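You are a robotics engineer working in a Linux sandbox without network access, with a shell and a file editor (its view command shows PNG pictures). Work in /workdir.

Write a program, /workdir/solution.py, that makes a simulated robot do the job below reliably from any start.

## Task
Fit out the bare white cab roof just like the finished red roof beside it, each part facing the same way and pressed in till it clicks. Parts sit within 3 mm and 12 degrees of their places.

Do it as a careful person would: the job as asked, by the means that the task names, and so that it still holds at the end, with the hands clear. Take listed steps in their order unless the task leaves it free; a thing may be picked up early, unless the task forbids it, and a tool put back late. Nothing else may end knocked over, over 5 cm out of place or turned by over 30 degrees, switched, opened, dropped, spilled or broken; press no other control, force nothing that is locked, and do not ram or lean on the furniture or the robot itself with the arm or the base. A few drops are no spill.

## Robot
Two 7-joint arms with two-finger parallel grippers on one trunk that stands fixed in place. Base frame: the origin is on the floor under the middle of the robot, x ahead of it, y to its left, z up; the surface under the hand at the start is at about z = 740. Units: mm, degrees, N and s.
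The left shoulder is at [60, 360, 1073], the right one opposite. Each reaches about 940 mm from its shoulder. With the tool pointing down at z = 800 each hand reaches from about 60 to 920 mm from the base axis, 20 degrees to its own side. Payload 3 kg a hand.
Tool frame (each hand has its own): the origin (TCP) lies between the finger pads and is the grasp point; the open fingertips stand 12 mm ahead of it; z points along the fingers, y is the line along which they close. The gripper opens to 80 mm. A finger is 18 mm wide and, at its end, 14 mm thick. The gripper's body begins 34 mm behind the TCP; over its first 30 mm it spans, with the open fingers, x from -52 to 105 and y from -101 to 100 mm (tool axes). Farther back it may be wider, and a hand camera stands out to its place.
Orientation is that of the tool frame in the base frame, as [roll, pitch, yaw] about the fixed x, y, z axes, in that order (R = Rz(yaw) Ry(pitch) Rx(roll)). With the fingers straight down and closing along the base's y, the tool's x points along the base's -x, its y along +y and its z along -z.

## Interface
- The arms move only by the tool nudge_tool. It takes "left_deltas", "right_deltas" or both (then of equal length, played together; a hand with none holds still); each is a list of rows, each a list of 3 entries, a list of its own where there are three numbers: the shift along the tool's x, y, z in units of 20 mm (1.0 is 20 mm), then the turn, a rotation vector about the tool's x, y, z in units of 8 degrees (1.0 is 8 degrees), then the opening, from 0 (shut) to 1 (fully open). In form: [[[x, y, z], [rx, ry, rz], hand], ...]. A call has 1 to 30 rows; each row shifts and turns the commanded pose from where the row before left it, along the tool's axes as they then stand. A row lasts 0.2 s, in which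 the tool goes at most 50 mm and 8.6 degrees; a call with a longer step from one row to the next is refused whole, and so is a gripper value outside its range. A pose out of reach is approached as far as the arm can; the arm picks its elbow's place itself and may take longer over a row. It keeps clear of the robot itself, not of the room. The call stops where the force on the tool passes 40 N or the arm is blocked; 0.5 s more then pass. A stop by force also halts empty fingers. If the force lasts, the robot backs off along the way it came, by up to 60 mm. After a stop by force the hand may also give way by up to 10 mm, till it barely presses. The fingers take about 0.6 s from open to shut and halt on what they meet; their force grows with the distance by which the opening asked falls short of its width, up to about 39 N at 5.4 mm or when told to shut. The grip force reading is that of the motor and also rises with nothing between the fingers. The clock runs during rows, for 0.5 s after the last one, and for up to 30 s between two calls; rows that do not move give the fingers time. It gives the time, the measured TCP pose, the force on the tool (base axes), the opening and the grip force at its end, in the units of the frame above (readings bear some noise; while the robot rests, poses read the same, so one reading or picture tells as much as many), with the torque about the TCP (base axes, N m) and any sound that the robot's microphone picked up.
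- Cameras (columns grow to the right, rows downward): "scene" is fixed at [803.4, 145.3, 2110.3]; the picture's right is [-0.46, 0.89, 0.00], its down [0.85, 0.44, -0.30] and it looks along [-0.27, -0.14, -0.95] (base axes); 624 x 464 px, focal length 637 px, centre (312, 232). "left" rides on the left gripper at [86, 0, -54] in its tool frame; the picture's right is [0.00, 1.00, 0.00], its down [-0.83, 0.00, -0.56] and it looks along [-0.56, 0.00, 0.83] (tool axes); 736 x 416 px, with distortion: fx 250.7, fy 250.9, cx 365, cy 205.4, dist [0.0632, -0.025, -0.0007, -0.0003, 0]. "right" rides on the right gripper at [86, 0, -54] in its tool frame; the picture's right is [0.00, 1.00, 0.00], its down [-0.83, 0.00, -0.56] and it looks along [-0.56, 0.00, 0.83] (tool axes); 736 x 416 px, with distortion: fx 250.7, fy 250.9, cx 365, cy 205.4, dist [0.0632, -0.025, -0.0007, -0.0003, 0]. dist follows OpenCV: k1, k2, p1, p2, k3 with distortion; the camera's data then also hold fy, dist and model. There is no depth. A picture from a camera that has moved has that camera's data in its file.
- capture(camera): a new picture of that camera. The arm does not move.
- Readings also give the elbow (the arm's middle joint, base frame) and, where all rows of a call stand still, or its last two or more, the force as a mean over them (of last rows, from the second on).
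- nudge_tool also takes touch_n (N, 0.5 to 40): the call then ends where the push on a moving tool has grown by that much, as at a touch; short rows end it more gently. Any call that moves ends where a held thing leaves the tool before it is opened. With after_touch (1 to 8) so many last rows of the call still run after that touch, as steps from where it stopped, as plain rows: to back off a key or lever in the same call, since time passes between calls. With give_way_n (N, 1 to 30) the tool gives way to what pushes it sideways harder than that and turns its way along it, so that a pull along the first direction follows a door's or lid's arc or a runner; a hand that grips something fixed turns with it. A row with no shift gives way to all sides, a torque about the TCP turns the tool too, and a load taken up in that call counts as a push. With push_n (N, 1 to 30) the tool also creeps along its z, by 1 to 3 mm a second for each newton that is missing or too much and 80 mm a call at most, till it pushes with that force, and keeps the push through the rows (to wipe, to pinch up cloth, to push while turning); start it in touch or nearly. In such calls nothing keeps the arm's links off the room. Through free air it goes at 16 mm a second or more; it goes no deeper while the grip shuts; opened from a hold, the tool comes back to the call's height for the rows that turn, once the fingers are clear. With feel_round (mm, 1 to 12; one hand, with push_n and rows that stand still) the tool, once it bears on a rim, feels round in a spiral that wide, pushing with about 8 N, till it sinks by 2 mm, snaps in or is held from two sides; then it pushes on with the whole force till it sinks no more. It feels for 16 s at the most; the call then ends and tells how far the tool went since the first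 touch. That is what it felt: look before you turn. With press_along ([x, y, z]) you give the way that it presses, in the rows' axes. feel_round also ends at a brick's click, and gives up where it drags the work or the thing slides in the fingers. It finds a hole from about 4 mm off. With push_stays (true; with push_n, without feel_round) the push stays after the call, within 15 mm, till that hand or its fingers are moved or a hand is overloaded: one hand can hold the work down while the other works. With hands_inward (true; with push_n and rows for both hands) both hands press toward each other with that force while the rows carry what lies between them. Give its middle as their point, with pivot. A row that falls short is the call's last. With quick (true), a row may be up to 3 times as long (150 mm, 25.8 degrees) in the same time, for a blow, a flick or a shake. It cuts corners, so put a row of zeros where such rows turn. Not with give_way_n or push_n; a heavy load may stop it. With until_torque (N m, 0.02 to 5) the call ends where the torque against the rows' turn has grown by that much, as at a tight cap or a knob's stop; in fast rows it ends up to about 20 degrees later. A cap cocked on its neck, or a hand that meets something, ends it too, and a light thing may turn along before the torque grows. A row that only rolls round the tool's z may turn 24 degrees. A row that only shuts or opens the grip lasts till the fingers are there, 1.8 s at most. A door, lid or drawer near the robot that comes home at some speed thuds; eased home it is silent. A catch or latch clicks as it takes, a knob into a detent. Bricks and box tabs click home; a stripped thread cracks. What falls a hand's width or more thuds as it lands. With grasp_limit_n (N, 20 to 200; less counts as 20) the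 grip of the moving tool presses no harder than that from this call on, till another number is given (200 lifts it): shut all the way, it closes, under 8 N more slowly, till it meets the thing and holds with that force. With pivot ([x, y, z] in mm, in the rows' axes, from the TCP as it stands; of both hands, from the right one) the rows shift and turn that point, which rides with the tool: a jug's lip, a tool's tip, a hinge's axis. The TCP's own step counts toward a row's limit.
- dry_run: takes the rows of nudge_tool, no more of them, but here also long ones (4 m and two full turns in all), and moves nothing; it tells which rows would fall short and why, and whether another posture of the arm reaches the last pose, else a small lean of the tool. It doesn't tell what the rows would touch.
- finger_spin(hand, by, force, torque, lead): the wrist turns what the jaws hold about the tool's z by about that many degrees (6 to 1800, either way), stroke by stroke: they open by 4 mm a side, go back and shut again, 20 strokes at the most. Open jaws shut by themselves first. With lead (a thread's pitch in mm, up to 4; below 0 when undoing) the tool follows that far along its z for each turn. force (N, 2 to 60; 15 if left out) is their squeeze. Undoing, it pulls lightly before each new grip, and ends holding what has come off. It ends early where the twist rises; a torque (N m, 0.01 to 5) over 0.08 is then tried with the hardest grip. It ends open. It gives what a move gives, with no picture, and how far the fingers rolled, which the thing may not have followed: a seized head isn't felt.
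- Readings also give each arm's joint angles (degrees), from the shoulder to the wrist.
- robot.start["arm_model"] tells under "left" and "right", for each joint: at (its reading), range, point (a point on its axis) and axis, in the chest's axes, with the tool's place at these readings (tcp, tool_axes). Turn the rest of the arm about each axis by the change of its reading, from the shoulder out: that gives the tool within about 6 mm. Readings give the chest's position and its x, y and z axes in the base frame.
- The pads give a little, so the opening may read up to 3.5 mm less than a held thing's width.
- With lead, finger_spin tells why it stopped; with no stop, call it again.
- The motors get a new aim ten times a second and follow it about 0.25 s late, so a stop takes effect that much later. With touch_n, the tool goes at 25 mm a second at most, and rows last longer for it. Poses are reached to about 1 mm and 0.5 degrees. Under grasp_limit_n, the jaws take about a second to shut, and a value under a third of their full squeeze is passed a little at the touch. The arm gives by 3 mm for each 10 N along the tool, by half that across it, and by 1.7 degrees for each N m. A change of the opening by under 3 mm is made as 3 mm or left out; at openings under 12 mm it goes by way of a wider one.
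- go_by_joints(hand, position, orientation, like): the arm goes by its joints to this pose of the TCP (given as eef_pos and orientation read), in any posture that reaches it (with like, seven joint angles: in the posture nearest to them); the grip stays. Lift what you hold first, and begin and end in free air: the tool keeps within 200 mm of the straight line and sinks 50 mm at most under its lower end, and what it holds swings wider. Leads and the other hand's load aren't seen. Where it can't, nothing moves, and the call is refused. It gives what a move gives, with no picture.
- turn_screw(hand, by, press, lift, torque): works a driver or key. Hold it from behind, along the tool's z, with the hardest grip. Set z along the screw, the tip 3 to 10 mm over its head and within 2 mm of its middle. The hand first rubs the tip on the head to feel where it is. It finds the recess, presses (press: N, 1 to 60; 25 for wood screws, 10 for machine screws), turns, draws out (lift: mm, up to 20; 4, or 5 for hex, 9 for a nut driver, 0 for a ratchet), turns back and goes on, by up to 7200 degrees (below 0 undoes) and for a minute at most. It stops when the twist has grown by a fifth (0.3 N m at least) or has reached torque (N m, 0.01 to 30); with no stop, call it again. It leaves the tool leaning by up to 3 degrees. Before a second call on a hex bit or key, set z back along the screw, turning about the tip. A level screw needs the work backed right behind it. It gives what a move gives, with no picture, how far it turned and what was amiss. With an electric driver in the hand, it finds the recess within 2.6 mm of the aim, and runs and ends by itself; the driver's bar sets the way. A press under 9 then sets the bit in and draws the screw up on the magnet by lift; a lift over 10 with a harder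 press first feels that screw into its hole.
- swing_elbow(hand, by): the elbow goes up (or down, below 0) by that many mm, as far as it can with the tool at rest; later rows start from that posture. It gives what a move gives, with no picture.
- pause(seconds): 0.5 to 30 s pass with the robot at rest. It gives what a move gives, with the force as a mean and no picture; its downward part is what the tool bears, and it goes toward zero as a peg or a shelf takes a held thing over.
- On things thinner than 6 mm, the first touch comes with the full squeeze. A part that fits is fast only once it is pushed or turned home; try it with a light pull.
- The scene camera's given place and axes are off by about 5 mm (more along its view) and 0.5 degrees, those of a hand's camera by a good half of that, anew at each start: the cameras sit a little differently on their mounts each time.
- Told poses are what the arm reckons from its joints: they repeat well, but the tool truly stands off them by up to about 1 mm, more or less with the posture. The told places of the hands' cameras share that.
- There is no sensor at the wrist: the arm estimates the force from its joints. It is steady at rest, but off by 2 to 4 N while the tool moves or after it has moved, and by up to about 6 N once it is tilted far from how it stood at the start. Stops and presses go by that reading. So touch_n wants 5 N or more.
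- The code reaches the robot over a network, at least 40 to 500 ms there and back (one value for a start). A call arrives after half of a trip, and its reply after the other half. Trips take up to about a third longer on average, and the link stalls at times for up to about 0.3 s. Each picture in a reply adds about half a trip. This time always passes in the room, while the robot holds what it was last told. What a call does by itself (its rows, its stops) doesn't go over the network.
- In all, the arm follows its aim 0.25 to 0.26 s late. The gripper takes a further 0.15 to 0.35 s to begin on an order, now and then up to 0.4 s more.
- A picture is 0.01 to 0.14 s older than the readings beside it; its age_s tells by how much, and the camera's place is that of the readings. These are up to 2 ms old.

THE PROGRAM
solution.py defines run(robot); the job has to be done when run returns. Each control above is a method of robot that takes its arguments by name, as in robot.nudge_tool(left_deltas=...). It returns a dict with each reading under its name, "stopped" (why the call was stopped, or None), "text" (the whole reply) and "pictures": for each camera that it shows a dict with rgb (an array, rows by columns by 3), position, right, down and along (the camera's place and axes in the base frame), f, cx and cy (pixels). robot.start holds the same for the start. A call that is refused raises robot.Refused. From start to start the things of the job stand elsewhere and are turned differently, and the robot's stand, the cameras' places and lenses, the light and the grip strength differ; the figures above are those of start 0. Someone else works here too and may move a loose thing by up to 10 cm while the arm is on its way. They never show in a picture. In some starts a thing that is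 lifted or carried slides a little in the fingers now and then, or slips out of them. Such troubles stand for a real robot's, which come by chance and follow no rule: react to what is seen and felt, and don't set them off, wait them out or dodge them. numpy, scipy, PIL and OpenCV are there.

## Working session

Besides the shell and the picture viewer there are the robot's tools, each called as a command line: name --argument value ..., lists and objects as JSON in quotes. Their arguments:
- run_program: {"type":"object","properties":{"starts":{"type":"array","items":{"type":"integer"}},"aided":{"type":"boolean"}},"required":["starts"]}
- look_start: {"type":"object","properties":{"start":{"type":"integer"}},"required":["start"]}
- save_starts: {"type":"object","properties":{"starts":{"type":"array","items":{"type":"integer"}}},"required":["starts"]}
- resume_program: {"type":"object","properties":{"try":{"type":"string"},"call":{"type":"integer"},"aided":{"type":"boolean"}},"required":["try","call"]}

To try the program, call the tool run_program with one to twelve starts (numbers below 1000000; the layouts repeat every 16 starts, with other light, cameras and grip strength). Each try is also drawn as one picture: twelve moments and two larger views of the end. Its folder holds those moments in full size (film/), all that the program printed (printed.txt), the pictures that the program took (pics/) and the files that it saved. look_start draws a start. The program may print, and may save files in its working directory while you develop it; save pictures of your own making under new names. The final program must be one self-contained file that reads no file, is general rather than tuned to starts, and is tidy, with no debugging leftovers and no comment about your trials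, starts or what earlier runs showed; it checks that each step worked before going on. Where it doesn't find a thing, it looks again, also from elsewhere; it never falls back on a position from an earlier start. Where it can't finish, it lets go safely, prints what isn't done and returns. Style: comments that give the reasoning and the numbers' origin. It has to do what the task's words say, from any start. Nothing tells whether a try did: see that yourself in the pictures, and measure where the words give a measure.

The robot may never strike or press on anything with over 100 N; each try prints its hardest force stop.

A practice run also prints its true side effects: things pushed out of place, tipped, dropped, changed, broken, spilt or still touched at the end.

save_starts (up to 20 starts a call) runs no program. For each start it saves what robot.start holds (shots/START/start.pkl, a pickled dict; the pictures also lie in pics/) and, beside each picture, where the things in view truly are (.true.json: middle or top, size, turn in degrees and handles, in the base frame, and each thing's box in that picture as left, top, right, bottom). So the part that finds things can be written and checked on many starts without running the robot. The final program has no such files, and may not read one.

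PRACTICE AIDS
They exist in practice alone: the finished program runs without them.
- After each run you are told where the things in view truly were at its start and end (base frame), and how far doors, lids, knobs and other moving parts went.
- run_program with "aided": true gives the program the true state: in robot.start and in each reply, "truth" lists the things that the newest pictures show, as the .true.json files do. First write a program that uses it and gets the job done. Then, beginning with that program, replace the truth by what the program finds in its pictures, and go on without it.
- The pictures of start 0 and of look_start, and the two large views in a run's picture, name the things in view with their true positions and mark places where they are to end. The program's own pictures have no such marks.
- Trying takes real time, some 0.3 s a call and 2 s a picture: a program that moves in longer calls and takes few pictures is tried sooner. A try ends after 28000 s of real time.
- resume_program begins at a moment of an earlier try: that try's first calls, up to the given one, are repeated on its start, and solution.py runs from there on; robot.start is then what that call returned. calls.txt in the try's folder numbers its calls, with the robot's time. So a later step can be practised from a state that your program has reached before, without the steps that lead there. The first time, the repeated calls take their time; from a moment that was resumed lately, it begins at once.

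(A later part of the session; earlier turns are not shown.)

```bash
cd /workdir; cat src/g_plans.py dev/wrap.py
```

```text
# --------------------------------------------------------------------- plans

AMPLE = 4.0  # air round the fingers beyond which more gains nothing; fits are good to 1.5
SOLE = 1.3  # the fingertips stay this far over the top that a part rests on

Grasp = namedtuple("Grasp", "tool opening width room")
Fitting = namedtuple("Fitting", "picker grasp fitter hold socket spin room")
Moving = namedtuple("Moving", "picker grasp pose level room")


def clearance(tool, opening, points):
    """The air between the points and a hand that advances to this pose; negative if they meet."""
    x, y, z = apply(inv(tool), points).T[..., None]
    least, most, half, front = hand_boxes(opening).T
    return np.max([least - x, x - most, abs(y) - half, z - front], 0).min(initial=50)


def lowest(tool, opening):
    """The height of a hand's lowest corner."""
    return min(apply(tool, (x, side * half, front))[2]
               for *xs, half, front in hand_boxes(opening) for x in xs for side in (-1, 1))


def opened(tool, width, points):
    """The grasp with the widest jaws that have ample room, else with the narrowest safe ones."""
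    for spare in (12, 9, 6):
        # Openings under 12 are reached by way of a wider one.
        opening = max(width + spare, 13)
        room = clearance(tool, opening, points)
        if room >= AMPLE:
            break
    return Grasp(tool, opening, width, min(room, AMPLE))


def head_grasps(part, points):
    """Each (hold, grasp) from above on an upright part."""
    return [(hold, opened(part.pose @ turn(Z, spin) @ inv(hold), part.kind.width, points))
            for hold, spin in product(part.kind.holds, part.kind.alike)]


def peg_grasp(part, points):
    """From above on the last 6 mm of a lying part's peg, the camera turned away from its head."""
    outward = unit(-part.pose[:3, 2] * (1, 1, 0))
    body = apply(part.pose, corners_of(part.kind.pieces[1:]))
    # A finger is 18 wide and stays 2 mm off the foot.
    tcp = part.pose[:3, 3] + outward * (((body - part.pose[:3, 3]) @ outward).max() + 11)
    tool = shift([*tcp[:2], part.level + 12 + SOLE]) @ downward(heading(-outward))
    across = apply(inv(tool) @ part.pose, part.kind.pieces[0].corners)[:, 1]
    return opened(tool, np.ptp(across), points)


def pinches(part, points):
    """Grasps anywhere on a part, to lift it out of a place too tight for the others.

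    Their room is marked down for all that makes a pinch less sure.
    """
    surface = apply(part.pose, part.kind.surface)
    for tilt, lift in product((0, -15, 15), (0, 3)):
        height = part.level + SOLE + lift - lowest(downward(0, tilt), 20)
        for along, yaw in product((0, -4, 4, -8, 8, -12, 12), range(0, 360, 10)):
            tool = shift([*part.middle[:2], height]) @ turn(Z, yaw) @ shift(along * X) @ downward(0, tilt)
            local = apply(inv(tool), surface)
            between = local[(abs(local[:, 0]) < 9) & (abs(local[:, 2] - 3) < 9)]
            if len(between) < 100 or local[:, 2].min() < -32:
                continue
            ends = between[:, 1].min(), between[:, 1].max()
            width = np.ptp(ends)
            # Contacts within 2 mm of a pad's rim may slip off it.
            inner = between[(abs(between[:, 0]) < 7) & (abs(between[:, 2] - 3) < 7)]
            contacts = [inner[abs(inner[:, 1] - end) < 0.5][:, [0, 2]] for end in ends]
            if width < 55 and all(map(len, contacts)):
                # Rubber pads hold contacts that are up to 30 degrees askew.
                askew = norm(contacts[0][:, None] - contacts[1], axis=-1).min() / width
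                if askew < 0.55:
                    grasp = opened(tool @ shift(np.mean(ends) * Y), width, points)
                    doubt = 2 * askew + 0.02 * (abs(tilt) + abs(along)) + 0.1 * lift + 0.01 * width
                    yield grasp._replace(room=grasp.room - doubt)


class Planner:
    """Chooses hands and grasps that reach and that touch nothing else."""

    def __init__(self, scene, hands):
        self.scene, self.hands = scene, hands

    def insertions(self, part):
        """Each way to press this part into the white roof, as a Fitting still without its pick."""
        kind, options = part.kind, []
        for socket in self.scene.open_sockets(kind):
            seat = self.scene.seat(self.scene.white, socket)
            points = self.scene.obstacles(seat[:3, 3], ROOF_TOP, part)
            for hold, spin in product(kind.holds, kind.alike):
                tool = seat @ turn(Z, spin) @ inv(hold)
                # Sockets are known 2 mm better than loose parts.
                room = opened(tool, kind.width, points).room + 2
                options += [Fitting(None, None, hand, hold, socket, spin, room)
                            for hand in self.hands if hand.reaches(tool)]
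        return options

    def fitting(self, part, insertions, without):
        """The roomiest way to take a part straight to its socket, or None."""
        points = self.scene.obstacles(part.middle, part.level, without)
        picks = head_grasps(part, points) if part.upright else product(part.kind.holds, [peg_grasp(part, points)])
        plans = []
        for plan, (hold, grasp) in product(insertions, picks):
            picker = plan.fitter if part.upright else self.hands[plan.fitter is self.hands[0]]
            if plan.hold is hold and picker.reaches(grasp.tool):
                plans.append(plan._replace(picker=picker, grasp=grasp, room=min(plan.room, grasp.room)))

        def merit(plan):
            # Among equals, the arms that stretch, turn and lean least.
            tool = self.scene.seat(self.scene.white, plan.socket) @ turn(Z, plan.spin) @ inv(plan.hold)
            strain = [apart(hand.shoulder, pose[:3, 3]) + abs(hand.wrist(pose)[1])
                      for hand, pose in ((plan.picker, plan.grasp.tool), (plan.fitter, tool))]
            return plan.room - sum(strain) / 1000 - angle(tool[:3, 2], -Z) / 10

        return max(plans, key=merit, default=None)

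    def stagings(self, part, hand, grasp):
        """Each way for a hand to put a part down, turned anyhow, on a free spot of a block."""
        for spot, yaw in product(self.scene.free_spots(part), range(0, 360, 20)):
            carry = shift(spot) @ turn(Z, yaw) @ shift([*-part.middle[:2], -part.level])
            tool = carry @ grasp.tool
            if hand.reaches(tool):
                room = clearance(tool, grasp.opening, self.scene.obstacles(spot, spot[2], part))
                yield Moving(hand, grasp, carry @ part.pose, spot[2], min(room, AMPLE))

    def moving(self, part, insertions):
        """The roomiest way to move a part to where it can be fitted from, or None."""
        points = self.scene.obstacles(part.middle, part.level, part)
        grasps = [*pinches(part, points), *[grasp for _, grasp in head_grasps(part, points) if part.upright]]
        grasps.sort(key=lambda grasp: -grasp.room)
        plans = []
        for hand in self.hands:
            for grasp in [grasp for grasp in grasps if hand.reaches(grasp.tool)][:1]:
                for plan in self.stagings(part, hand, grasp):
                    then = self.fitting(Part(part.kind, plan.pose, plan.level, 1), insertions, part)
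                    if then and min(plan.room, then.room) > AMPLE / 2:
                        plans.append((grasp.room + plan.room + then.room, plan._replace(room=grasp.room)))
        return max(plans, key=lambda item: item[0], default=(0, None))[1]

    def trapped(self, part):
        """Whether the parts to come on the white roof would keep the palm from reaching it."""
        if apart(part.middle, self.scene.white[:3, 3]) > 230 or part.level > TABLE:
            return False
        full = copy.copy(self.scene)
        full.fitted, full.loose = [socket for socket, (kind, _) in full.pattern.items() if kind.name != "aerial"], []
        return not any(grasp.room > AMPLE / 2 and any(hand.reaches(grasp.tool) for hand in self.hands)
                       for grasp in pinches(part, full.obstacles(part.middle)))

    def plan(self, part):
        """Fit a part at once where there is room for that, else move it first if that is easier."""
        insertions = self.insertions(part)
        direct = self.fitting(part, insertions, part)
        if direct and direct.room > AMPLE / 2:
            return direct
        plans = filter(None, [direct, self.moving(part, insertions)])
        return max(plans, key=lambda plan: plan.room, default=None)

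    def next_part(self):
        """The part to take next, and a plan for it; None if no part can be reached.

        The roof fills up and the aerial is in every hand's way, so parts near the roof
        come first and the aerial last.  A part with little room waits for its neighbours
        to go, unless it has none and waiting would trap it.
        """
        loose = self.scene.loose
        trapped = [part for part in loose if self.trapped(part)]
        focus = trapped[0].middle if trapped else self.scene.white[:3, 3]
        tight = []
        for part in sorted(loose, key=lambda part: (part.kind.name == "aerial", apart(part.middle, focus))):
            plan = self.plan(part)
            alone = sum(apart(part.middle, other.middle) < 40 for other in loose) == 1
            if plan and plan.room > (-1 if alone and part in trapped else 1.5):
                return part, plan
            tight += [(part, plan)] if plan else []
        return max(tight, key=lambda item: item[1].room, default=None)

    def lookouts(self, hand, part):
        """Two poses for close pictures of a part, from different sides and past all that is near."""
        points = self.scene.obstacles(part.middle, part.level + 8, part)
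        options = []
        for yaw, height in product(range(0, 360, 30), (80, 100, 135)):
            # With the TCP 35 past the part, the shut fingers stay out of the camera's line.
            tool = shift([*part.middle[:2], part.level + height]) @ downward(yaw) @ shift(-35 * X)
            if hand.reaches(tool) and clearance(tool, 0, points) > 12:
                sight = frame(part.middle, (tool @ hand.mount)[:3, 3] - part.middle, Y)
                free = norm(apply(inv(sight), points)[:, :2], axis=1).min(initial=14)
                options.append((free - height / 20 - abs(hand.wrist(tool)[1]) / 100, tool))
        ranked = [tool for _, tool in sorted(options, key=lambda option: -option[0])]
        return ranked[:1] + [tool for tool in ranked if angle(tool[:3, 0], ranked[0][:3, 0]) > 80][:1]




# ---- dev wrapper
import pickle, time, traceback
np.set_printoptions(precision=2, suppress=True, linewidth=200)
LOG=[]; TRUTH=[]; JOB=[]; NOTES=open('notes.txt','w')
def NOTE(*a):
    s='%5.0f '%JOB[0].arms.reply['t']+' '.join(str(x) for x in a).replace('np.float64','').replace('np.float32','')
    NOTES.write(s+'\n'); NOTES.flush(); LOG.append(('note',s))
def TRUE(kind,near):
    nm={'ye':'spot lamp','bl':'spot lamp','sh':'short','lo':'long','co':'cooler','be':'beacon','ae':'aerial'}[kind.name[:2]]
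    c=[t for t in TRUTH if nm in t['name']]
    if not c: return None
    t=min(c,key=lambda t:norm(np.array(t['centre'])-near))
    return t
def TRUEC(kind,near):
    t=TRUE(kind,near); return t and (np.array(t['centre'])-near).round(1)
def PEEK(tag,cam,holder):
    A=JOB[0].arms; LOG.append(('note','peek '+tag)); A.look(cam); kind,held=holder.holds
    LOG.append(('held',tag,holder.name,kind.name,held,A.pose(holder)))
    t=TRUE(kind,apply(A.pose(holder)@held,kind.middle))
    if t: NOTE('   in hand',tag,(apply(inv(A.pose(holder)),t['centre'])-apply(held,kind.middle)).round(1),'tilt',t.get('tilt'),'yaw',t.get('yaw'),'w %.1f'%A.width(holder))
class Spy:
    def __init__(s,r): s.r=r; s.start=r.start; s.Refused=r.Refused; s.seen=set()
    def capture(s,camera):
        r=s.r.capture(camera=camera); A=JOB[0].arms
        TRUTH[:]=r.get('truth',[])
        h=A.left if camera=='left' else A.right
        pic=dict(r['pictures'][camera]); pic['rgb']=cv2.imencode('.png',np.asarray(pic['rgb']))[1]
        LOG.append(('pic',camera,pic,A.pose(h),A.width(h),h.mount.copy(),r.get('truth'),A.reply['t']))
        return r
    def nudge_tool(s,**k):
        r=s.r.nudge_tool(**k)
        for l in r['text'].split('\n'):
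            if l.startswith(('heard','stopped')) and 'as much as was asked' not in l and 'sank and bears' not in l or 'out of reach' in l or 'slid' in l or 'slip' in l: NOTES.write('      ## %.0f '%r['t']+l[:200]+'\n')
        return r
    def go_by_joints(s,**k):
        q=JOB[0].arms.reply[k['hand']+'_joint angles']; r=s.r.go_by_joints(**k); NOTE('by joints',np.round(q).tolist(),np.round(r[k['hand']+'_joint angles']).tolist(),r['stopped']); return r
    def __getattr__(s,n): return getattr(s.r,n)
_Job=Job
class Job(_Job):
    def __init__(s,r): JOB.append(s); _Job.__init__(s,r)
_run=run
def run(robot):
    t0=time.process_time()
    try: _run(Spy(robot))
    except Exception: NOTES.write(traceback.format_exc()); print(traceback.format_exc()[-200:])
    finally:
        S=JOB[0].scene; print('fitted',len(S.fitted),'t %.0f cpu %.0f'%(JOB[0].arms.reply['t'],time.process_time()-t0))
        NOTES.close(); pickle.dump(LOG,open('log.pkl','wb'))
```

```bash
cd /workdir; cat src/h_job.py
```

```text
# ----------------------------------------------------------------------- job

class Job:
    def __init__(self, robot):
        self.arms, self.scene = Arms(robot), Scene()
        self.planner = Planner(self.scene, self.arms.hands)

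    # Looking

    def look_both(self, left, right, tilt):
        """A picture from each hand, with the cameras at these places."""
        arms = self.arms
        for hand in arms.hands:
            hand.opening = 0
        arms.move({arms.left: camera_at(left, 0, tilt), arms.right: camera_at(right, 0, tilt)})
        return [arms.look(hand) for hand in arms.hands]

    def sweep(self):
        """Twelve pictures from 240 over the table, close enough to see into the gaps."""
        x, y = self.scene.white[:2, 3]
        self.scene.views = []
        for ahead, tilt, columns in ((-110, 25, (0, 130, 260)), (30, 8, (260, 130, 0))):
            for across in columns:
                self.scene.views += self.look_both([x + ahead, y + 90 + across, 980],
                                                   [x + ahead, y - 300 + across, 980], tilt)
        self.arms.move({hand: hand.home for hand in self.arms.hands})

    def get_bearings(self):
        """Find the white roof and calibrate both cameras on its sockets."""
        arms, scene = self.arms, self.scene
        for x in (490, 620, 380):
            views = self.look_both([x, 230, 1090], [x, -230, 1090], 20)
            fit = find_sockets(views, Grid(shift([520, 0, ROOF_TOP]), (300, 500), 2))
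            if fit.score > 0.35:  # the roof scores over 0.55
                break
        else:
            raise Trouble("the white roof was not found")
        scene.white = fit.pose
        self.sweep()
        for hand in arms.hands:
            own = [view for view in views + scene.views if view.hand is hand]
            for yaw, tilt, back, up in ((0, 10, 50, 185), (90, 20, 50, 185), (180, 25, 50, 185), (90, 0, 110, 150)):
                yaw *= -hand.side
                arms.go(hand, camera_at(fit.pose[:3, 3] + apply(turn(Z, yaw), [-back, 0, up]), yaw, tilt))
                own.append(arms.look(hand))
            arms.go_home(hand)
            roof = calibrate(hand, own, fit.pose)
            if roof is None:
                raise Trouble(f"the {hand.name} camera could not be calibrated")
            scene.white = roof

    def read_pattern(self):
        """Read from the red roof what belongs in each socket."""
        arms, scene = self.arms, self.scene
        hand = min(arms.hands, key=lambda hand: apart(hand.shoulder, scene.red[:3, 3]))
        views = list(scene.views)
        for yaw in (0, -90 * hand.side):
            arms.go(hand, camera_at(scene.red[:3, 3] + apply(turn(Z, yaw), [-50, 0, 190]), yaw, 15))
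            views.append(arms.look(hand))
        arms.go_home(hand)
        scene.red = refine(views[-2:], roof_pieces("red"), "red", scene.red, 0.7, 4, 1.0).pose
        readings = {socket: read_socket(views, scene.red, socket) for socket in SOCKETS}
        NOTE("pattern", [(r[0][1].name, r[0][2], round(r[0][0], 2), round(r[1][0], 2) if r[1:] else 0) for r in readings.values()])
        scene.pattern = {socket: options[0][1:] for socket, options in readings.items()}

    def take_stock(self, again):
        """Find the roofs, the blocks, the loose parts and all else in the latest sweep."""
        scene = self.scene
        area = Area(scene.white[:2, 3], (300, 520))
        if again:
            scene.white = find_large(scene.views, area, roof_pieces("light"), "light", ROOF_TOP, 1)[0].pose
        scene.red = find_large(scene.views, area, roof_pieces("red"), "red", ROOF_TOP, 1)[0].pose
        blocks = find_large(scene.views, area, BLOCK_PIECES, "tan", BLOCK_TOP, 2)
        scene.blocks = [fit.pose for fit in blocks if fit.score > 0.3]
        if not scene.pattern:
            self.read_pattern()
        area = Area(scene.white[:2, 3], (270, 420))
        kinds = [kind for kind in KINDS if scene.open_sockets(kind)]
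        found = scene.find_parts(scene.views, area, kinds, again)
        scene.loose = [part for kind in kinds
                       for part in [part for part in found if part.kind is kind][:len(scene.open_sockets(kind))]]
        scene.clutter = scene.find_clutter(area)
        NOTE("stock", [(p.kind.name, p.middle.round().tolist(), round(p.score, 2)) for p in scene.loose])

    def follow_roof(self, hand):
        """Find the white roof again after it has been moved."""
        arms, scene, views = self.arms, self.scene, []
        for ahead, across, tilt in ((-110, -60, 25), (-110, 60, 25), (-10, 0, 10)):
            arms.travel(hand, camera_at(scene.white[:3, 3] + (ahead, across, 240), 0, tilt))
            views.append(arms.look(hand))
        fit = find_large(views, Area(scene.white[:2, 3], 240), roof_pieces("light"), "light", ROOF_TOP, 1)[0]
        NOTE("follow roof", round(fit.score, 2), fit.pose[:2, 3], heading(fit.pose[:3, 0]), [t for t in TRUTH if t["name"].startswith("bare")])
        if fit.score < 0.1:
            raise Trouble("the white roof was lost from sight")
        scene.white = fit.pose

    def inspect(self, hand, part):
        """Measure a part's pose in close pictures, right before that hand takes it."""
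        arms, views = self.arms, []
        hand.opening = 0
        for pose in self.planner.lookouts(hand, part):
            arms.travel(hand, pose)
            views.append(arms.look(hand))
        kind, place = part.kind, np.array([*part.middle[:2], part.level])
        fit = fit_part(self.scene.unhidden(views, part.level), kind, kind.colour or ("lit" if part.level == TABLE else None), place,
                       kind.placings(part.level == BLOCK_TOP, True), 16, 0.5)
        NOTE("inspect", kind.name, len(views), round(fit.score, 2), part.middle.round(), (apply(fit.pose, kind.middle)-part.middle).round(1), 'err', TRUEC(kind, apply(fit.pose, kind.middle)))
        if fit.score < 0.08:
            raise Trouble(f"the {kind.name} is no longer where it was")
        part.pose = fit.pose
        if part.upright and kind.socket == "small":
            # It looks round, but its peg stands square in the block's hole.
            block = min(self.scene.blocks, key=lambda block: apart(block[:3, 3], place))
            part.pose = shift(fit.pose[:3, 3]) @ turn(Z, heading(block[:3, 0]))

    # Handling

    def pick(self, hand, part, grasp):
        arms = self.arms
        hand.opening = grasp.opening
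        arms.travel(hand, grasp.tool @ shift(-45 * Z), 0.8)
        short = arms.creep(hand, grasp.tool)
        if short > 3:
            raise Trouble(f"the fingers met something {short:.0f} mm above the {part.kind.name}")
        arms.set_jaws(hand, 0)
        NOTE("pick", part.kind.name, hand.name, "short %.1f width %.1f/%.1f room %.1f" % (short, arms.width(hand), grasp.width, grasp.room))
        if not max(0.6, 0.6 * grasp.width - 1.5) < arms.width(hand) < grasp.width + 2.5:
            arms.set_jaws(hand, grasp.opening)
            raise Trouble(f"the fingers did not close on the {part.kind.name} as they should")
        hand.holds = part.kind, inv(grasp.tool) @ part.pose
        self.scene.loose.remove(part)

    def put_down(self, hand, pose, opening):
        """Lower the held part to this pose, or till it touches, and let it go."""
        arms, tool = self.arms, pose @ inv(hand.holds[1])
        arms.travel(hand, shift(20 * Z) @ tool, 2)
        arms.creep(hand, tool, 6)
        hand.holds = None
        arms.set_jaws(hand, opening)

    def hand_over(self, giver, taker, hold):
        """Pass a part from a grip on its peg to a grip on its head.

        The hands meet at a right angle over the white roof, the giver leaning 65 degrees
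        and the taker 25: by the arm model that leaves every joint 15 degrees to spare.
        """
        arms, side = self.arms, giver.side
        kind, held = giver.holds
        meeting = shift([np.clip(self.scene.white[0, 3], 500, 620), 0, 950])
        arms.travel(giver, meeting @ turn(X, -65 * side) @ downward(-90 * side))
        goal = arms.pose(giver) @ held @ inv(hold)
        taker.opening = kind.width + 16
        arms.go(taker, goal @ shift(-130 * Z))
        arms.go(taker, goal @ shift(-35 * Z), 0.8)
        PEEK("far", taker, giver)
        short = arms.creep(taker, goal)
        PEEK("at", giver, giver)
        NOTE("joints", np.round(arms.reply["left_joint angles"]).tolist(), np.round(arms.reply["right_joint angles"]).tolist())
        if short < 3:
            arms.set_jaws(taker, 0)
        NOTE("hand over short %.1f width %.1f/%.1f" % (short, arms.width(taker), kind.width))
        if not max(0.6, kind.width - 3) < arms.width(taker) < kind.width + 3:
            arms.set_jaws(taker, kind.width + 16)
            arms.go(taker, goal @ shift(-130 * Z))
            raise Trouble(f"the {kind.name} could not be handed over")
        giver.holds, taker.holds = None, (kind, hold)
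        arms.set_jaws(giver, 22)
        arms.go(taker, goal @ shift(-40 * Z))
        PEEK("after", giver, taker)
        arms.go(giver, arms.pose(giver) @ shift(-100 * Z))
        arms.go_home(giver)

    def press_in(self, hand, socket, spin):
        """Press the held part into its socket till it clicks, and let it go."""
        arms, scene = self.arms, self.scene
        kind, hold = hand.holds

        def over(height):
            return shift(height * Z) @ scene.seat(scene.white, socket) @ turn(Z, spin) @ inv(hold)

        for _ in range(4):
            # From this height the camera sees the socket past the part.
            arms.travel(hand, over(PEG_LENGTH + 55))
            sockets = sorted(scene.open_sockets(), key=lambda other: other != socket)
            roof = seen_roof(arms.look(hand), scene.white, sockets)
            if roof is None:
                self.follow_roof(hand)
                continue
            NOTE("roof moved", (inv(scene.white) @ roof)[:2, 3].round(2), round(heading((inv(scene.white) @ roof)[:3, 0]), 2))
            scene.white = roof
            arms.go(hand, over(PEG_LENGTH + 8), 0.8)
            PEEK("hover", hand, hand)
            arms.creep(hand, over(0), 6)
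            touch = arms.pose(hand)
            arms.play({hand: [touch] * 3}, push_n=28, feel_round=4, press_along=(-hold[:3, 2]).tolist())
            NOTE("press", kind.name, (touch - over(0))[:3, 3].round(1), (arms.pose(hand) - over(0))[:3, 3].round(1), "snap" in arms.reply["text"], (arms.reply["stopped"] or '')[29:60], "w %.1f" % arms.width(hand))
            if "snap" in arms.reply["text"]:
                break
            arms.go(hand, shift(20 * Z) @ arms.pose(hand))
        else:
            raise Trouble(f"the {kind.name} did not click in")
        hand.holds = None
        arms.set_jaws(hand, max(kind.width + 6, 13))
        scene.fitted.add(socket)

    def fit(self, part, plan):
        """Take one part to the roof, by way of a block if need be."""
        arms = self.arms
        for _ in range(4):
            hand = plan.picker
            arms.go_home(arms.other(hand))
            self.inspect(hand, part)
            plan = self.planner.plan(part)
            if plan is None:
                break
            NOTE("plan", type(plan).__name__, plan.picker.name, "%.1f" % plan.room)
            if plan.picker is not hand:
                continue
            self.pick(hand, part, plan.grasp)
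            if isinstance(plan, Fitting):
                if plan.fitter is not hand:
                    self.hand_over(hand, plan.fitter, plan.hold)
                self.press_in(plan.fitter, plan.socket, plan.spin)
                return
            self.put_down(hand, plan.pose, plan.grasp.opening)
            part.pose, part.level = plan.pose, plan.level
            self.scene.loose.append(part)
            plan = self.planner.plan(part) or plan
        raise Trouble(f"no hand can take the {part.kind.name} from where it lies")

    def recover(self):
        """Get both hands empty and home."""
        arms = self.arms
        for hand in sorted(arms.hands, key=lambda hand: bool(hand.holds)):
            if hand.holds:
                kind, held = hand.holds
                spot = next(self.scene.free_spots(None))
                pose = downward(-45 * hand.side) @ held
                low = min(apply(pose, kind.surface)[:, 2].min(), -12 - SOLE)
                self.put_down(hand, shift(spot - apply(pose, kind.middle) * (1, 1, 0) - low * Z) @ pose, arms.width(hand) + 14)
            arms.go_home(hand)

    def work(self):
        self.get_bearings()
        self.take_stock(False)
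        for _ in range(8):
            try:
                while choice := self.planner.next_part():
                    self.fit(*choice)
            except Trouble as trouble:
                print(trouble)
                NOTE("TROUBLE", trouble)
            self.recover()
            if not self.scene.open_sockets():
                break
            self.sweep()
            self.take_stock(True)


def run(robot):
    Job(robot).work()
```

```bash
cd /workdir; cut -c1-230 runs/011_start0/notes.txt | grep -v "in hand far\|in hand at\|joints" | head -150
```

```text
   91 pattern [('yellow lamp', 0, (0.38), (0.1)), ('black lamp', 0, (0.46), (-0.06)), ('black lamp', 0, (0.38), (-0.12)), ('yellow lamp', 0, (0.31), (-0.04)), ('long horn', 0, (0.36), (0.03)), ('short horn', 0, (0.4), (-0.04)), ('
   91 stock [('yellow lamp', [435.0, 49.0, 746.0], (0.53)), ('yellow lamp', [497.0, 46.0, 746.0], (0.47)), ('black lamp', [431.0, -131.0, 746.0], (0.3)), ('black lamp', [445.0, 100.0, 746.0], (0.23)), ('short horn', [425.0, -178.0
  134 inspect black lamp 2 0.3 [ 431. -131.  746.] [ 0.4 -0.2  0. ] err [ 0.5 -0.1 -0.5]
  134 plan Moving left 3.7
  151 pick black lamp left short 0.0 width 16.4/17.9 room 3.7
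  179 inspect black lamp 2 0.53 [ 494. -235.  764.] [0.7 1.1 0. ] err [-0.1 -0.2 -0.5]
  179 plan Fitting right 4.0
  191 pick black lamp right short 0.0 width 6.0/7.0 room 4.0
  211 hand over short 0.0 width 12.2/13.0
  214    in hand after [0.4 0.2 0.9] tilt 27 yaw -180.0 w 12.2
  228 roof moved [-0.09  0.22] 0.01
  230    in hand hover [0.3 0.4 1. ] tilt 2 yaw -87.0 w 12.2
      ## 240 heard: snap
  240 press black lamp [ 0.1 -0.4  7.1] [-1.8 -0.2  1. ] True  it sank and bears again, or is w 12.2
  260 inspect yellow lamp 2 0.48 [497.  46. 746.] [ 0.3 -0.8  0. ] err [-0.3  1.  -0.5]
  260 plan Moving right 3.6
  286 inspect yellow lamp 2 0.55 [497.  45. 746.] [0.1 0.8 0. ] err [-0.3  0.2 -0.5]
  286 plan Moving left 3.6
  310 inspect yellow lamp 2 0.51 [497.  46. 746.] [ 0.  -0.8  0. ] err [-0.3  1.  -0.5]
  310 plan Moving left 3.6
  330 pick yellow lamp left short 0.0 width 28.1/30.1 room 3.6
  358 inspect yellow lamp 2 0.57 [ 494. -235.  764.] [0.9 1.4 0. ] err [ 0.7 -0.5 -0.5]
  358 plan Fitting right 4.0
  371 pick yellow lamp right short 0.0 width 6.0/7.0 room 4.0
  390 hand over short 0.0 width 12.2/13.0
  393    in hand after [-0.8  0.5  0. ] tilt 27 yaw -179.0 w 12.2
  405 roof moved [-0.37 -1.66] 0.78
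  407    in hand hover [-1.1  1.3 -0.3] tilt 2 yaw -86.0 w 12.2
      ## 413 heard: snap
  413 press yellow lamp [0.6 0.1 6.7] [ 0.3  1.2 -0.4] True  it sank and bears again, or is w 12.2
  435 inspect cooler 2 0.68 [ 640. -213.  752.] [0.1 0.2 0. ] err [ 0.2 -0.  -0.5]
  435 plan Fitting right 4.0
  450 pick cooler right short 0.0 width 35.1/36.0 room 4.0
  455 roof moved [0.24 0.03] -0.3
  457    in hand hover [ 0.  -0.1 -0.2] tilt 0 yaw 93.0 w 35.1
      ## 466 heard: snap
  466 press cooler [-0.1  0.4  2.1] [-1.2 -0.6 -0.2] True : it sank and bears again, or i w 35.1
  481 inspect short horn 2 0.4 [ 425. -178.  747.] [0.4 0.7 0. ] err [0.3 0.4 0. ]
  481 plan Fitting right 4.0
  493 pick short horn right short 0.0 width 3.1/4.0 room 4.0
  513 hand over short 0.0 width 12.2/12.0
  516    in hand after [-1.2 -0.6  0.2] tilt 24 yaw -90.0 w 12.2
  526 roof moved [ 1.36 -1.4 ] 0.05
  532    in hand hover [-0.2 -0.2  0.2] tilt 2 yaw -87.0 w 12.2
      ## 543 heard: snap
  543 press short horn [ 0.1 -0.1  6.3] [ 0.2  0.2 -0.4] True  it sank and bears again, or is w 12.2
  559 inspect yellow lamp 2 0.56 [435.  49. 746.] [ 0.9 -0.4  0. ] err [-0.3  0.6 -0.5]
  559 plan Fitting left 4.0
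  573 pick yellow lamp left short 0.0 width 6.0/7.0 room 4.0
  594 hand over short 0.0 width 12.2/13.0
  597    in hand after [ 0.5 -0.6  0.7] tilt 26 yaw 0.0 w 12.2
  608 roof moved [-0.45 -1.03] -0.0
  610    in hand hover [ 0.7 -0.6  0.6] tilt 1 yaw -87.0 w 12.2
      ## 621 heard: snap
  621 press yellow lamp [0.5 0.5 1.9] [ 1.3 -3.   0.5] True : it sank and bears again, or i w 12.2
  640 inspect beacon 2 0.72 [584.  93. 766.] [ 0.4 -0.9  0. ] err [-0.4  0.8 -0.5]
  640 plan Fitting left 4.0
  653 pick beacon left short 0.0 width 12.5/14.0 room 4.0
  660 roof moved [ 2.61 -0.33] 1.14
  663    in hand hover [-0.2  0.9  1. ] tilt 0 yaw -74.0 w 12.5
      ## 674 heard: snap
  674 press beacon [0.2 0.1 2. ] [-1.2  2.9  0.7] True  it sank and bears again, or is w 12.5
      ## 681 stopped in row 4 (left hand): the held thing left the tool; the commanded pose is now the measured one
  681 TROUBLE a move was stopped: stopped in row 4 (left hand): the held thing left the tool; the commanded pose is now the measured one
  712 stock [('black lamp', [445.0, 100.0, 746.0], (0.27)), ('long horn', [630.0, -315.0, 747.0], (0.32)), ('beacon', [626.0, 163.0, 748.0], (0.49)), ('aerial', [577.0, -261.0, 793.0], (0.47))]
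  754 inspect black lamp 2 0.37 [445. 100. 746.] [0.5 0.1 0. ] err [ 0.2  0.5 -0.5]
  754 plan Moving left 3.6
  770 pick black lamp left short 0.0 width 27.8/30.2 room 3.6
  795 inspect black lamp 2 0.5 [586. 109. 764.] [0.8 0.6 0. ] err [-0.1  0.6 -0.5]
  795 plan Fitting left 4.0
  808 pick black lamp left short 0.0 width 6.0/7.0 room 4.0
  830 hand over short 0.0 width 12.2/13.0
  833    in hand after [ 1.6 -0.3  1.3] tilt 27 yaw 0.0 w 12.2
  844 roof moved [ 0.64 -0.17] 0.14
  849    in hand hover [ 1.2 -0.8  1.2] tilt 2 yaw -79.0 w 12.2
      ## 860 heard: snap
  860 press black lamp [0.5 0.6 6.8] [0.6 1.7 0.4] True : it sank and bears again, or i w 12.2
  882 inspect beacon 2 0.48 [626. 163. 748.] [ 0.5 -0.3  0. ] err [0.1 0.1 0.2]
  882 plan Fitting left 4.0
  896 pick beacon left short 0.0 width 3.9/5.0 room 4.0
  914 hand over short 0.0 width 12.5/14.0
  918    in hand after [ 0.9 -0.3  1.4] tilt 31 yaw 106.0 w 12.5
  935 roof moved [0.1  0.07] 0.0
  938    in hand hover [0.7 0.2 0.9] tilt 1 yaw -156.0 w 12.5
      ## 947 heard: snap
  947 press beacon [1.1 0.5 2.2] [-1.6 -1.2  1.1] True : it sank and bears again, or i w 12.5
  964 inspect long horn 2 0.34 [ 630. -315.  747.] [-0.4 -0.4  0. ] err [-0.1  0.1  0. ]
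  964 plan Moving right 3.8
  984 pick long horn right short 0.0 width 13.5/15.5 room 3.8
 1013 inspect long horn 2 0.32 [586. 109. 765.] [ 1.3 -1.4  0. ] err [-0.6  0.6  0. ]
 1013 plan Fitting left 4.0
 1027 pick long horn left short 0.0 width 3.1/4.0 room 4.0
 1046 hand over short 0.0 width 12.0/12.0
 1049    in hand after [0.3 0.7 0.9] tilt 21 yaw 90.0 w 12.0
 1076 follow roof 0.21 [569.72 -54.57] -80.58199654598664 [{'name': 'bare cab roof', 'centre': [570.0, -55.0, 760.0], 'size': [177.0, 167.0, 40.0], 'yaw': -81.0, 'tilt': 0, 'foot_top_z': [740.0, 780.0]}]
 1089 follow roof 0.21 [569.55 -54.28] -80.6339626054825 [{'name': 'bare cab roof', 'centre': [570.0, -55.0, 760.0], 'size': [177.0, 167.0, 40.0], 'yaw': -81.0, 'tilt': 0, 'foot_top_z': [740.0, 780.0]}]
 1103 follow roof 0.21 [569.59 -54.68] -80.52523638873421 [{'name': 'bare cab roof', 'centre': [570.0, -55.0, 760.0], 'size': [177.0, 167.0, 40.0], 'yaw': -81.0, 'tilt': 0, 'foot_top_z': [740.0, 780.0]}]
 1116 follow roof 0.21 [569.84 -54.76] -80.6105807646027 [{'name': 'bare cab roof', 'centre': [570.0, -55.0, 760.0], 'size': [177.0, 167.0, 40.0], 'yaw': -81.0, 'tilt': 0, 'foot_top_z': [740.0, 780.0]}]
 1116 TROUBLE the long horn did not click in
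 1160 stock [('long horn', [580.0, 104.0, 764.0], (0.22)), ('aerial', [776.0, -158.0, 744.0], (0.45))]
 1184 inspect long horn 2 0.07 [580. 104. 764.] [-0.2 -1.5  0. ] err [2.4 3.  2.5]
 1184 TROUBLE the long horn is no longer where it was
 1218 stock [('long horn', [580.0, 105.0, 764.0], (0.19)), ('aerial', [777.0, -158.0, 744.0], (0.41))]
 1244 inspect long horn 2 0.08 [580. 105. 764.] [-0.  -0.5  0. ] err [2.1 1.1 2.5]
 1244 TROUBLE the long horn is no longer where it was
 1279 stock [('long horn', [580.0, 105.0, 764.0], (0.22)), ('aerial', [776.0, -158.0, 744.0], (0.45))]
 1304 inspect long horn 2 0.07 [580. 105. 764.] [-0.2 -1.7  0. ] err [2.1 3.  2.5]
 1304 TROUBLE the long horn is no longer where it was
 1337 stock [('long horn', [580.0, 105.0, 764.0], (0.22)), ('aerial', [777.0, -158.0, 744.0], (0.44))]
 1369 inspect long horn 2 0.06 [580. 105. 764.] [-0.6 -1.9  0. ] err [2.6 2.9 2.5]
 1369 TROUBLE the long horn is no longer where it was
 1404 stock [('long horn', [579.0, 105.0, 764.0], (0.21)), ('aerial', [775.0, -158.0, 744.0], (0.42))]
 1433 inspect long horn 2 0.08 [579. 105. 764.] [ 1.4 -0.4  0. ] err [1.4 1.7 2.5]
 1433 TROUBLE the long horn is no longer where it was
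 1468 stock [('long horn', [580.0, 105.0, 764.0], (0.21)), ('aerial', [771.0, -159.0, 744.0], (0.41))]
 1500 inspect long horn 2 0.07 [580. 105. 764.] [-0.5 -1.7  0. ] err [2.7 2.9 2.5]
 1500 TROUBLE the long horn is no longer where it was
 1535 stock [('long horn', [579.0, 104.0, 764.0], (0.17)), ('aerial', [776.0, -158.0, 744.0], (0.46))]
```

```bash
cd /workdir; cut -c1-200 runs/011_start3/notes.txt | grep -v "in hand far\|in hand at\|joints\|roof moved\|in hand after\|heard" | head -70; echo; cut -c1-260 runs/011_start9/notes.txt | grep -v "in hand far\|in hand at\|joints\|roof moved\|in hand after\|heard" | tail -42
```

```text
   83 pattern [('yellow lamp', 0, (0.38), (0.14)), ('black lamp', 0, (0.5), (0.02)), ('black lamp', 0, (0.46), (-0.0)), ('yellow lamp', 0, (0.3), (0.01)), ('long horn', 0, (0.28), (-0.02)), ('short ho
   83 stock [('yellow lamp', [301.0, 29.0, 746.0], (0.51)), ('yellow lamp', [355.0, 103.0, 746.0], (0.47)), ('black lamp', [343.0, -92.0, 746.0], (0.35)), ('black lamp', [316.0, 251.0, 746.0], (0.29))
  124 inspect black lamp 2 0.49 [343. -92. 746.] [0.1 0.5 0. ] err [ 0.4  0.2 -0.5]
  124 plan Fitting right 4.0
  136 pick black lamp right short 0.0 width 5.9/7.0 room 4.0
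  153 hand over short 0.0 width 12.4/13.0
  171    in hand hover [ 1.2 -0.5  1. ] tilt 2 yaw -89.0 w 12.4
  180 press black lamp [ 0.2 -0.3  3. ] [-2.5  0.  -0.2] True  it sank and bears again, or is w 12.1
  193 inspect yellow lamp 2 0.51 [355. 103. 746.] [0.8 0.1 0. ] err [-0.8  0.1 -0.5]
  193 plan Fitting left 2.4
  206 pick yellow lamp left short 0.0 width 0.0/7.0 room 2.4
  208 TROUBLE the fingers did not close on the yellow lamp as they should
  235 stock [('yellow lamp', [301.0, 29.0, 746.0], (0.5)), ('yellow lamp', [337.0, 161.0, 746.0], (0.43)), ('black lamp', [316.0, 251.0, 746.0], (0.24)), ('short horn', [461.0, -265.0, 747.0], (0.37))
  276 inspect yellow lamp 2 0.52 [301.  29. 746.] [0.4 0.3 0. ] err [-0.1  0.3 -0.5]
  276 plan Fitting left 4.0
  289 pick yellow lamp left short 0.0 width 5.9/7.0 room 4.0
  307 hand over short 0.0 width 12.1/13.0
  322    in hand hover [-2.   0.2  1.1] tilt 1 yaw -88.0 w 12.1
  329 press yellow lamp [0.5 0.1 8.3] [ 0.6 -2.7 -0.3] True : it sank and bears again, or i w 12.1
  348 inspect beacon 2 0.49 [310. 105. 748.] [0.7 0.1 0. ] err [-1.   0.8  0.2]
  348 plan Fitting left 4.0
  359 pick beacon left short 0.0 width 4.0/5.0 room 4.0
  375 hand over short 0.0 width 12.7/14.0
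  391    in hand hover [1.7 0.2 0.9] tilt 1 yaw -164.0 w 12.4
  402 press beacon [-0.2  1.3  6.6] [-0.1 -0.7  0.9] True : it sank and bears again, or i w 12.7
  419 inspect beacon 2 0.47 [551. 172. 748.] [ 0.1 -0.4  0. ] err [-0.8  0.6  0.2]
  419 plan Fitting left 4.0
  433 pick beacon left short 0.0 width 4.0/5.0 room 4.0
  450 hand over short 0.0 width 12.7/14.0
  465    in hand hover [ 1.7 -0.4  1.2] tilt 2 yaw 165.0 w 12.4
  474 press beacon [0.4 1.  2.8] [1.1 1.7 1.4] True : it sank and bears again, or i w 12.4
  494 inspect yellow lamp 2 0.5 [337. 161. 746.] [-6.8 -8.1  0. ] err [-1.   0.3 -0.5]
  494 plan Fitting left 4.0
  504 pick yellow lamp left short 0.0 width 6.2/7.0 room 4.0
  525 hand over short 0.0 width 12.1/13.0
  546    in hand hover [-1.3 -0.5 -1.7] tilt 2 yaw -89.0 w 12.1
  551 press yellow lamp [ 0.4 -0.3  5.3] [-0.  -1.3 -1.7] True : it sank and bears again, or i w 12.1
  565 inspect short horn 2 0.43 [ 461. -265.  747.] [-0.1  0.1  0. ] err [ 0.1 -0.3  0. ]
  565 plan Fitting right 4.0
  574 TROUBLE the fingers met something 47 mm above the short horn
  602 stock [('black lamp', [316.0, 251.0, 746.0], (0.27)), ('short horn', [461.0, -265.0, 747.0], (0.38)), ('long horn', [561.0, -259.0, 747.0], (0.37)), ('cooler', [363.0, -276.0, 752.0], (0.59)), (
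  643 inspect short horn 2 0.45 [ 461. -265.  747.] [-0.5  0.5  0. ] err [ 0.4 -0.4  0. ]
  643 plan Fitting right 4.0
  652 TROUBLE the fingers met something 46 mm above the short horn
  677 stock [('black lamp', [316.0, 251.0, 746.0], (0.23)), ('short horn', [461.0, -265.0, 747.0], (0.34)), ('long horn', [561.0, -259.0, 747.0], (0.37)), ('cooler', [363.0, -276.0, 752.0], (0.57)), (
  719 inspect short horn 2 0.4 [ 461. -265.  747.] [0.1 0.5 0. ] err [ 0.2 -0.3  0. ]
  719 plan Fitting right 4.0
  728 TROUBLE the fingers met something 47 mm above the short horn
  753 stock [('black lamp', [316.0, 251.0, 746.0], (0.2)), ('short horn', [461.0, -265.0, 747.0], (0.34)), ('long horn', [561.0, -259.0, 747.0], (0.35)), ('cooler', [363.0, -276.0, 752.0], (0.57)), ('
  792 inspect short horn 2 0.43 [ 461. -265.  747.] [-0.1  0.1  0. ] err [ 0.2 -0.1  0. ]
  792 plan Fitting right 4.0
  802 TROUBLE the fingers met something 47 mm above the short horn
  826 stock [('black lamp', [315.0, 252.0, 746.0], (0.31)), ('short horn', [461.0, -265.0, 747.0], (0.35)), ('long horn', [561.0, -259.0, 747.0], (0.37)), ('cooler', [363.0, -276.0, 752.0], (0.61)), (
  855 inspect short horn 2 0.42 [ 461. -265.  747.] [0.  0.5 0. ] err [ 0.1 -0.4  0. ]
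  855 plan Fitting right 4.0
  864 TROUBLE the fingers met something 47 mm above the short horn
  892 stock [('black lamp', [316.0, 251.0, 746.0], (0.27)), ('short horn', [461.0, -265.0, 747.0], (0.36)), ('long horn', [561.0, -259.0, 747.0], (0.38)), ('cooler', [363.0, -276.0, 752.0], (0.58)), (
  922 inspect short horn 2 0.43 [ 461. -265.  747.] [-0.2  0.5  0. ] err [ 0.1 -0.5  0. ]
  922 plan Fitting right 4.0
  932 TROUBLE the fingers met something 46 mm above the short horn
  958 stock [('black lamp', [316.0, 251.0, 746.0], (0.24)), ('short horn', [461.0, -265.0, 747.0], (0.35)), ('long horn', [561.0, -259.0, 747.0], (0.35)), ('cooler', [363.0, -276.0, 752.0], (0.52)), (
  993 inspect short horn 2 0.47 [ 461. -265.  747.] [-0.2  0.1  0. ] err [ 0.1 -0.4  0. ]
  993 plan Fitting right 4.0
 1002 TROUBLE the fingers met something 46 mm above the short horn
 1027 stock [('black lamp', [316.0, 250.0, 746.0], (0.21)), ('short horn', [461.0, -265.0, 747.0], (0.32)), ('long horn', [561.0, -259.0, 747.0], (0.35)), ('cooler', [363.0, -276.0, 752.0], (0.61)), (

 1088 pick long horn left short 0.0 width 0.0/49.8 room 3.3
 1089 TROUBLE the fingers did not close on the long horn as they should
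      ## 1102 right hand out of reach, approached as far as the arm can: row 3 (row 3: the arm is stretched; short by 4.0 mm and 0.0 degrees)
 1109 stock [('long horn', [810.0, 145.0, 747.0], (0.09)), ('cooler', [615.0, -189.0, 752.0], (0.41)), ('aerial', [884.0, -16.0, 744.0], (0.45))]
 1141 inspect long horn 2 0.1 [810. 145. 747.] [0.8 1.6 0. ] err [-151.7  -37.1   39. ]
 1141 plan Moving left 3.3
 1157 pick long horn left short 0.0 width 0.0/49.3 room 3.3
 1158 TROUBLE the fingers did not close on the long horn as they should
      ## 1176 right hand out of reach, approached as far as the arm can: row 3 (row 3: the arm is stretched; short by 6.0 mm and 0.0 degrees)
 1183 stock [('long horn', [899.0, 442.0, 747.0], (0.05)), ('cooler', [615.0, -190.0, 752.0], (0.31)), ('aerial', [881.0, -10.0, 744.0], (0.46))]
 1215 inspect cooler 2 0.69 [ 615. -190.  752.] [-0.4  2.2  0. ] err [-0.5  0.  -0.5]
 1215 plan Fitting right 4.0
 1223 pick cooler right short 0.0 width 35.0/36.0 room 4.0
      ## 1238 right hand out of reach, approached as far as the arm can: row 1 (row 1: the arm is stretched; short by 23.0 mm and 2.0 degrees)
      ## 1238 right hand out of reach, approached as far as the arm can: row 1 (row 1: the arm is stretched; short by 32.0 mm and 3.0 degrees)
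      ## 1239 right hand out of reach, approached as far as the arm can: row 1 (row 1: the arm is stretched; short by 29.0 mm and 3.0 degrees)
 1239 TROUBLE the right hand fell short of its goal
      ## 1240 right hand out of reach, approached as far as the arm can: row 1 (row 1: the arm is stretched; short by 19.0 mm and 6.0 degrees)
      ## 1241 right hand out of reach, approached as far as the arm can: row 1 (row 1: the arm is stretched; short by 19.0 mm and 6.0 degrees)
      ## 1242 right hand out of reach, approached as far as the arm can: row 1 (row 1: the arm is stretched; short by 23.0 mm and 8.0 degrees)
Traceback (most recent call last):
  File "solution.py", line 1523, in run
    try: _run(Spy(robot))
         ~~~~^^^^^^^^^^^^
  File "solution.py", line 1477, in run
    Job(robot).work()
    ~~~~~~~~~~~~~~~^^
  File "solution.py", line 1469, in work
    self.recover()
    ~~~~~~~~~~~~^^
  File "solution.py", line 1456, in recover
    self.put_down(hand, shift(spot - apply(pose, kind.middle) * (1, 1, 0) - low * Z) @ pose, arms.width(hand) + 14)
    ~~~~~~~~~~~~~^^^^^^^^^^^^^^^^^^^^^^^^^^^^^^^^^^^^^^^^^^^^^^^^^^^^^^^^^^^^^^^^^^^^^^^^^^^^^^^^^^^^^^^^^^^^^^^^^^
  File "solution.py", line 1352, in put_down
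    arms.travel(hand, shift(20 * Z) @ tool, 2)
    ~~~~~~~~~~~^^^^^^^^^^^^^^^^^^^^^^^^^^^^^^^
  File "solution.py", line 850, in travel
    self.go(hand, pose @ shift((height - pose[2, 3]) / pose[2, 2] * Z))
    ~~~~~~~^^^^^^^^^^^^^^^^^^^^^^^^^^^^^^^^^^^^^^^^^^^^^^^^^^^^^^^^^^^^
  File "solution.py", line 839, in go
    raise Trouble(f"the {hand.name} hand fell short of its goal")
<run_path>.Trouble: the right hand fell short of its goal
```

```bash
cd /workdir; cut -c1-220 runs/011_start12/notes.txt | grep -v "in hand far\|in hand at\|joints\|roof moved\|in hand after\|heard" | tail -52
```

```text
  810 follow roof 0.29 [659.99  37.23] -87.66777133023777 [{'name': 'bare cab roof', 'centre': [660.0, 36.0, 760.0], 'size': [177.0, 167.0, 40.0], 'yaw': -88.0, 'tilt': 0, 'foot_top_z': [740.0, 780.0]}]
  819 follow roof 0.28 [660.08  37.15] -87.54908114470838 [{'name': 'bare cab roof', 'centre': [660.0, 36.0, 760.0], 'size': [177.0, 167.0, 40.0], 'yaw': -88.0, 'tilt': 0, 'foot_top_z': [740.0, 780.0]}]
  829 follow roof 0.28 [660.21  37.09] -87.66153059658258 [{'name': 'bare cab roof', 'centre': [660.0, 36.0, 760.0], 'size': [177.0, 167.0, 40.0], 'yaw': -88.0, 'tilt': 0, 'foot_top_z': [740.0, 780.0]}]
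  838 follow roof 0.28 [660.28  37.09] -87.68723185898281 [{'name': 'bare cab roof', 'centre': [660.0, 36.0, 760.0], 'size': [177.0, 167.0, 40.0], 'yaw': -88.0, 'tilt': 0, 'foot_top_z': [740.0, 780.0]}]
  838 TROUBLE the long horn did not click in
      ## 860 right hand out of reach, approached as far as the arm can: row 4 (row 4: the arm is stretched; short by 27.0 mm and 3.0 degrees)
  868 stock [('long horn', [793.0, 154.0, 747.0], (0.12)), ('cooler', [681.0, -285.0, 752.0], (0.6)), ('aerial', [883.0, -63.0, 744.0], (0.48))]
  896 inspect long horn 2 0.08 [793. 154. 747.] [-0.   0.2  0. ] err [-122.9   51.2   19. ]
  896 TROUBLE the long horn is no longer where it was
      ## 911 right hand out of reach, approached as far as the arm can: row 4 (row 4: the arm is stretched; short by 25.0 mm and 2.0 degrees)
  918 stock [('long horn', [896.0, 47.0, 747.0], (0.05)), ('cooler', [681.0, -285.0, 752.0], (0.61)), ('aerial', [882.0, -62.0, 744.0], (0.44))]
  947 inspect cooler 2 0.76 [ 681. -285.  752.] [0.3 0.5 0. ] err [-0.8 -1.  -0.5]
  947 plan Fitting right 4.0
  959 pick cooler right short 0.0 width 35.1/36.0 room 4.0
  968    in hand hover [-0.1 -1.1  0.7] tilt 0 yaw 92.0 w 35.1
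  975 press cooler [-0.2  0.   2. ] [-1.4 -0.7  0.6] True : it sank and bears again, or i w 35.1
      ## 992 right hand out of reach, approached as far as the arm can: row 4 (row 4: the arm is stretched; short by 24.0 mm and 2.0 degrees)
 1000 stock [('long horn', [669.0, 208.0, 764.0], (0.02)), ('aerial', [881.0, -63.0, 744.0], (0.47))]
 1025 inspect long horn 2 0.12 [669. 208. 764.] [ 0.5 -0.9  0. ] err [ 0.9 -1.9  2.5]
 1025 plan Fitting left 4.0
 1035 pick long horn left short 0.0 width 12.6/12.0 room 4.0
 1046 follow roof 0.25 [658.73  36.07] -87.57104323524722 [{'name': 'bare cab roof', 'centre': [659.0, 35.0, 760.0], 'size': [177.0, 167.0, 40.0], 'yaw': -88.0, 'tilt': 0, 'foot_top_z': [740.0, 780.0]}]
 1055 follow roof 0.29 [658.34  36.66] -87.43343297231388 [{'name': 'bare cab roof', 'centre': [659.0, 35.0, 760.0], 'size': [177.0, 167.0, 40.0], 'yaw': -88.0, 'tilt': 0, 'foot_top_z': [740.0, 780.0]}]
 1064 follow roof 0.23 [658.62  35.92] -87.68919766304101 [{'name': 'bare cab roof', 'centre': [659.0, 35.0, 760.0], 'size': [177.0, 167.0, 40.0], 'yaw': -88.0, 'tilt': 0, 'foot_top_z': [740.0, 780.0]}]
 1068    in hand hover [-0.9 -0.4 -0.1] tilt 16 yaw -90.0 w 12.6
 1088 press long horn [ 0.4 -0.8  2.8] [1.5 0.5 1.9] False  w 12.6
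 1089 TROUBLE the long horn did not click in
      ## 1092 left hand out of reach, approached as far as the arm can: row 5 (row 5: the arm is stretched; short by 18.0 mm and 3.0 degrees)
      ## 1093 left hand out of reach, approached as far as the arm can: row 1 (row 1: the arm is stretched; short by 30.0 mm and 5.0 degrees)
      ## 1094 left hand out of reach, approached as far as the arm can: row 1 (row 1: the arm is stretched; short by 29.0 mm and 5.0 degrees)
Traceback (most recent call last):
  File "solution.py", line 1523, in run
    try: _run(Spy(robot))
         ~~~~^^^^^^^^^^^^
  File "solution.py", line 1477, in run
    Job(robot).work()
    ~~~~~~~~~~~~~~~^^
  File "solution.py", line 1469, in work
    self.recover()
    ~~~~~~~~~~~~^^
  File "solution.py", line 1456, in recover
    self.put_down(hand, shift(spot - apply(pose, kind.middle) * (1, 1, 0) - low * Z) @ pose, arms.width(hand) + 14)
    ~~~~~~~~~~~~~^^^^^^^^^^^^^^^^^^^^^^^^^^^^^^^^^^^^^^^^^^^^^^^^^^^^^^^^^^^^^^^^^^^^^^^^^^^^^^^^^^^^^^^^^^^^^^^^^^
  File "solution.py", line 1352, in put_down
    arms.travel(hand, shift(20 * Z) @ tool, 2)
    ~~~~~~~~~~~^^^^^^^^^^^^^^^^^^^^^^^^^^^^^^^
  File "solution.py", line 850, in travel
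    self.go(hand, pose @ shift((height - pose[2, 3]) / pose[2, 2] * Z))
    ~~~~~~~^^^^^^^^^^^^^^^^^^^^^^^^^^^^^^^^^^^^^^^^^^^^^^^^^^^^^^^^^^^^
  File "solution.py", line 839, in go
    raise Trouble(f"the {hand.name} hand fell short of its goal")
<run_path>.Trouble: the left hand fell short of its goal
```

```bash
cd /workdir; ls runs/011_start3 runs/011_start3/film | head -50; grep -n "" runs/011_start3/calls.txt | sed -n 1,5p | cut -c1-250; awk '{print}' runs/011_start3/calls.txt | grep -n " 56[0-9]\.\| 57[0-9]\." | cut -c1-330 | head -20
```

```text
runs/011_start3:
calls.txt
film
film.png
log.pkl
notes.txt
pics
printed.txt
solution.py

runs/011_start3/film:
00_0s.png
01_28s.png
02_66s.png
03_123s.png
04_155s.png
05_205s.png
06_300s.png
07_373s.png
08_462s.png
09_573s.png
10_791s.png
11_1027s.png
1:1 2.0 s nudge_tool
2:2 2.3 s capture
3:3 2.8 s capture
4:4 7.1 s nudge_tool
5:5 7.4 s capture
271:271 560.2 s nudge_tool
272:272 563.4 s nudge_tool
273:273 564.9 s nudge_tool
274:274 565.1 s capture
275:275 567.5 s nudge_tool
276:276 568.9 s nudge_tool
277:277 570.5 s nudge_tool
278:278 571.7 s nudge_tool
279:279 572.9 s nudge_tool
280:280 574.2 s nudge_tool
281:281 575.9 s nudge_tool
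282:282 577.9 s nudge_tool
```

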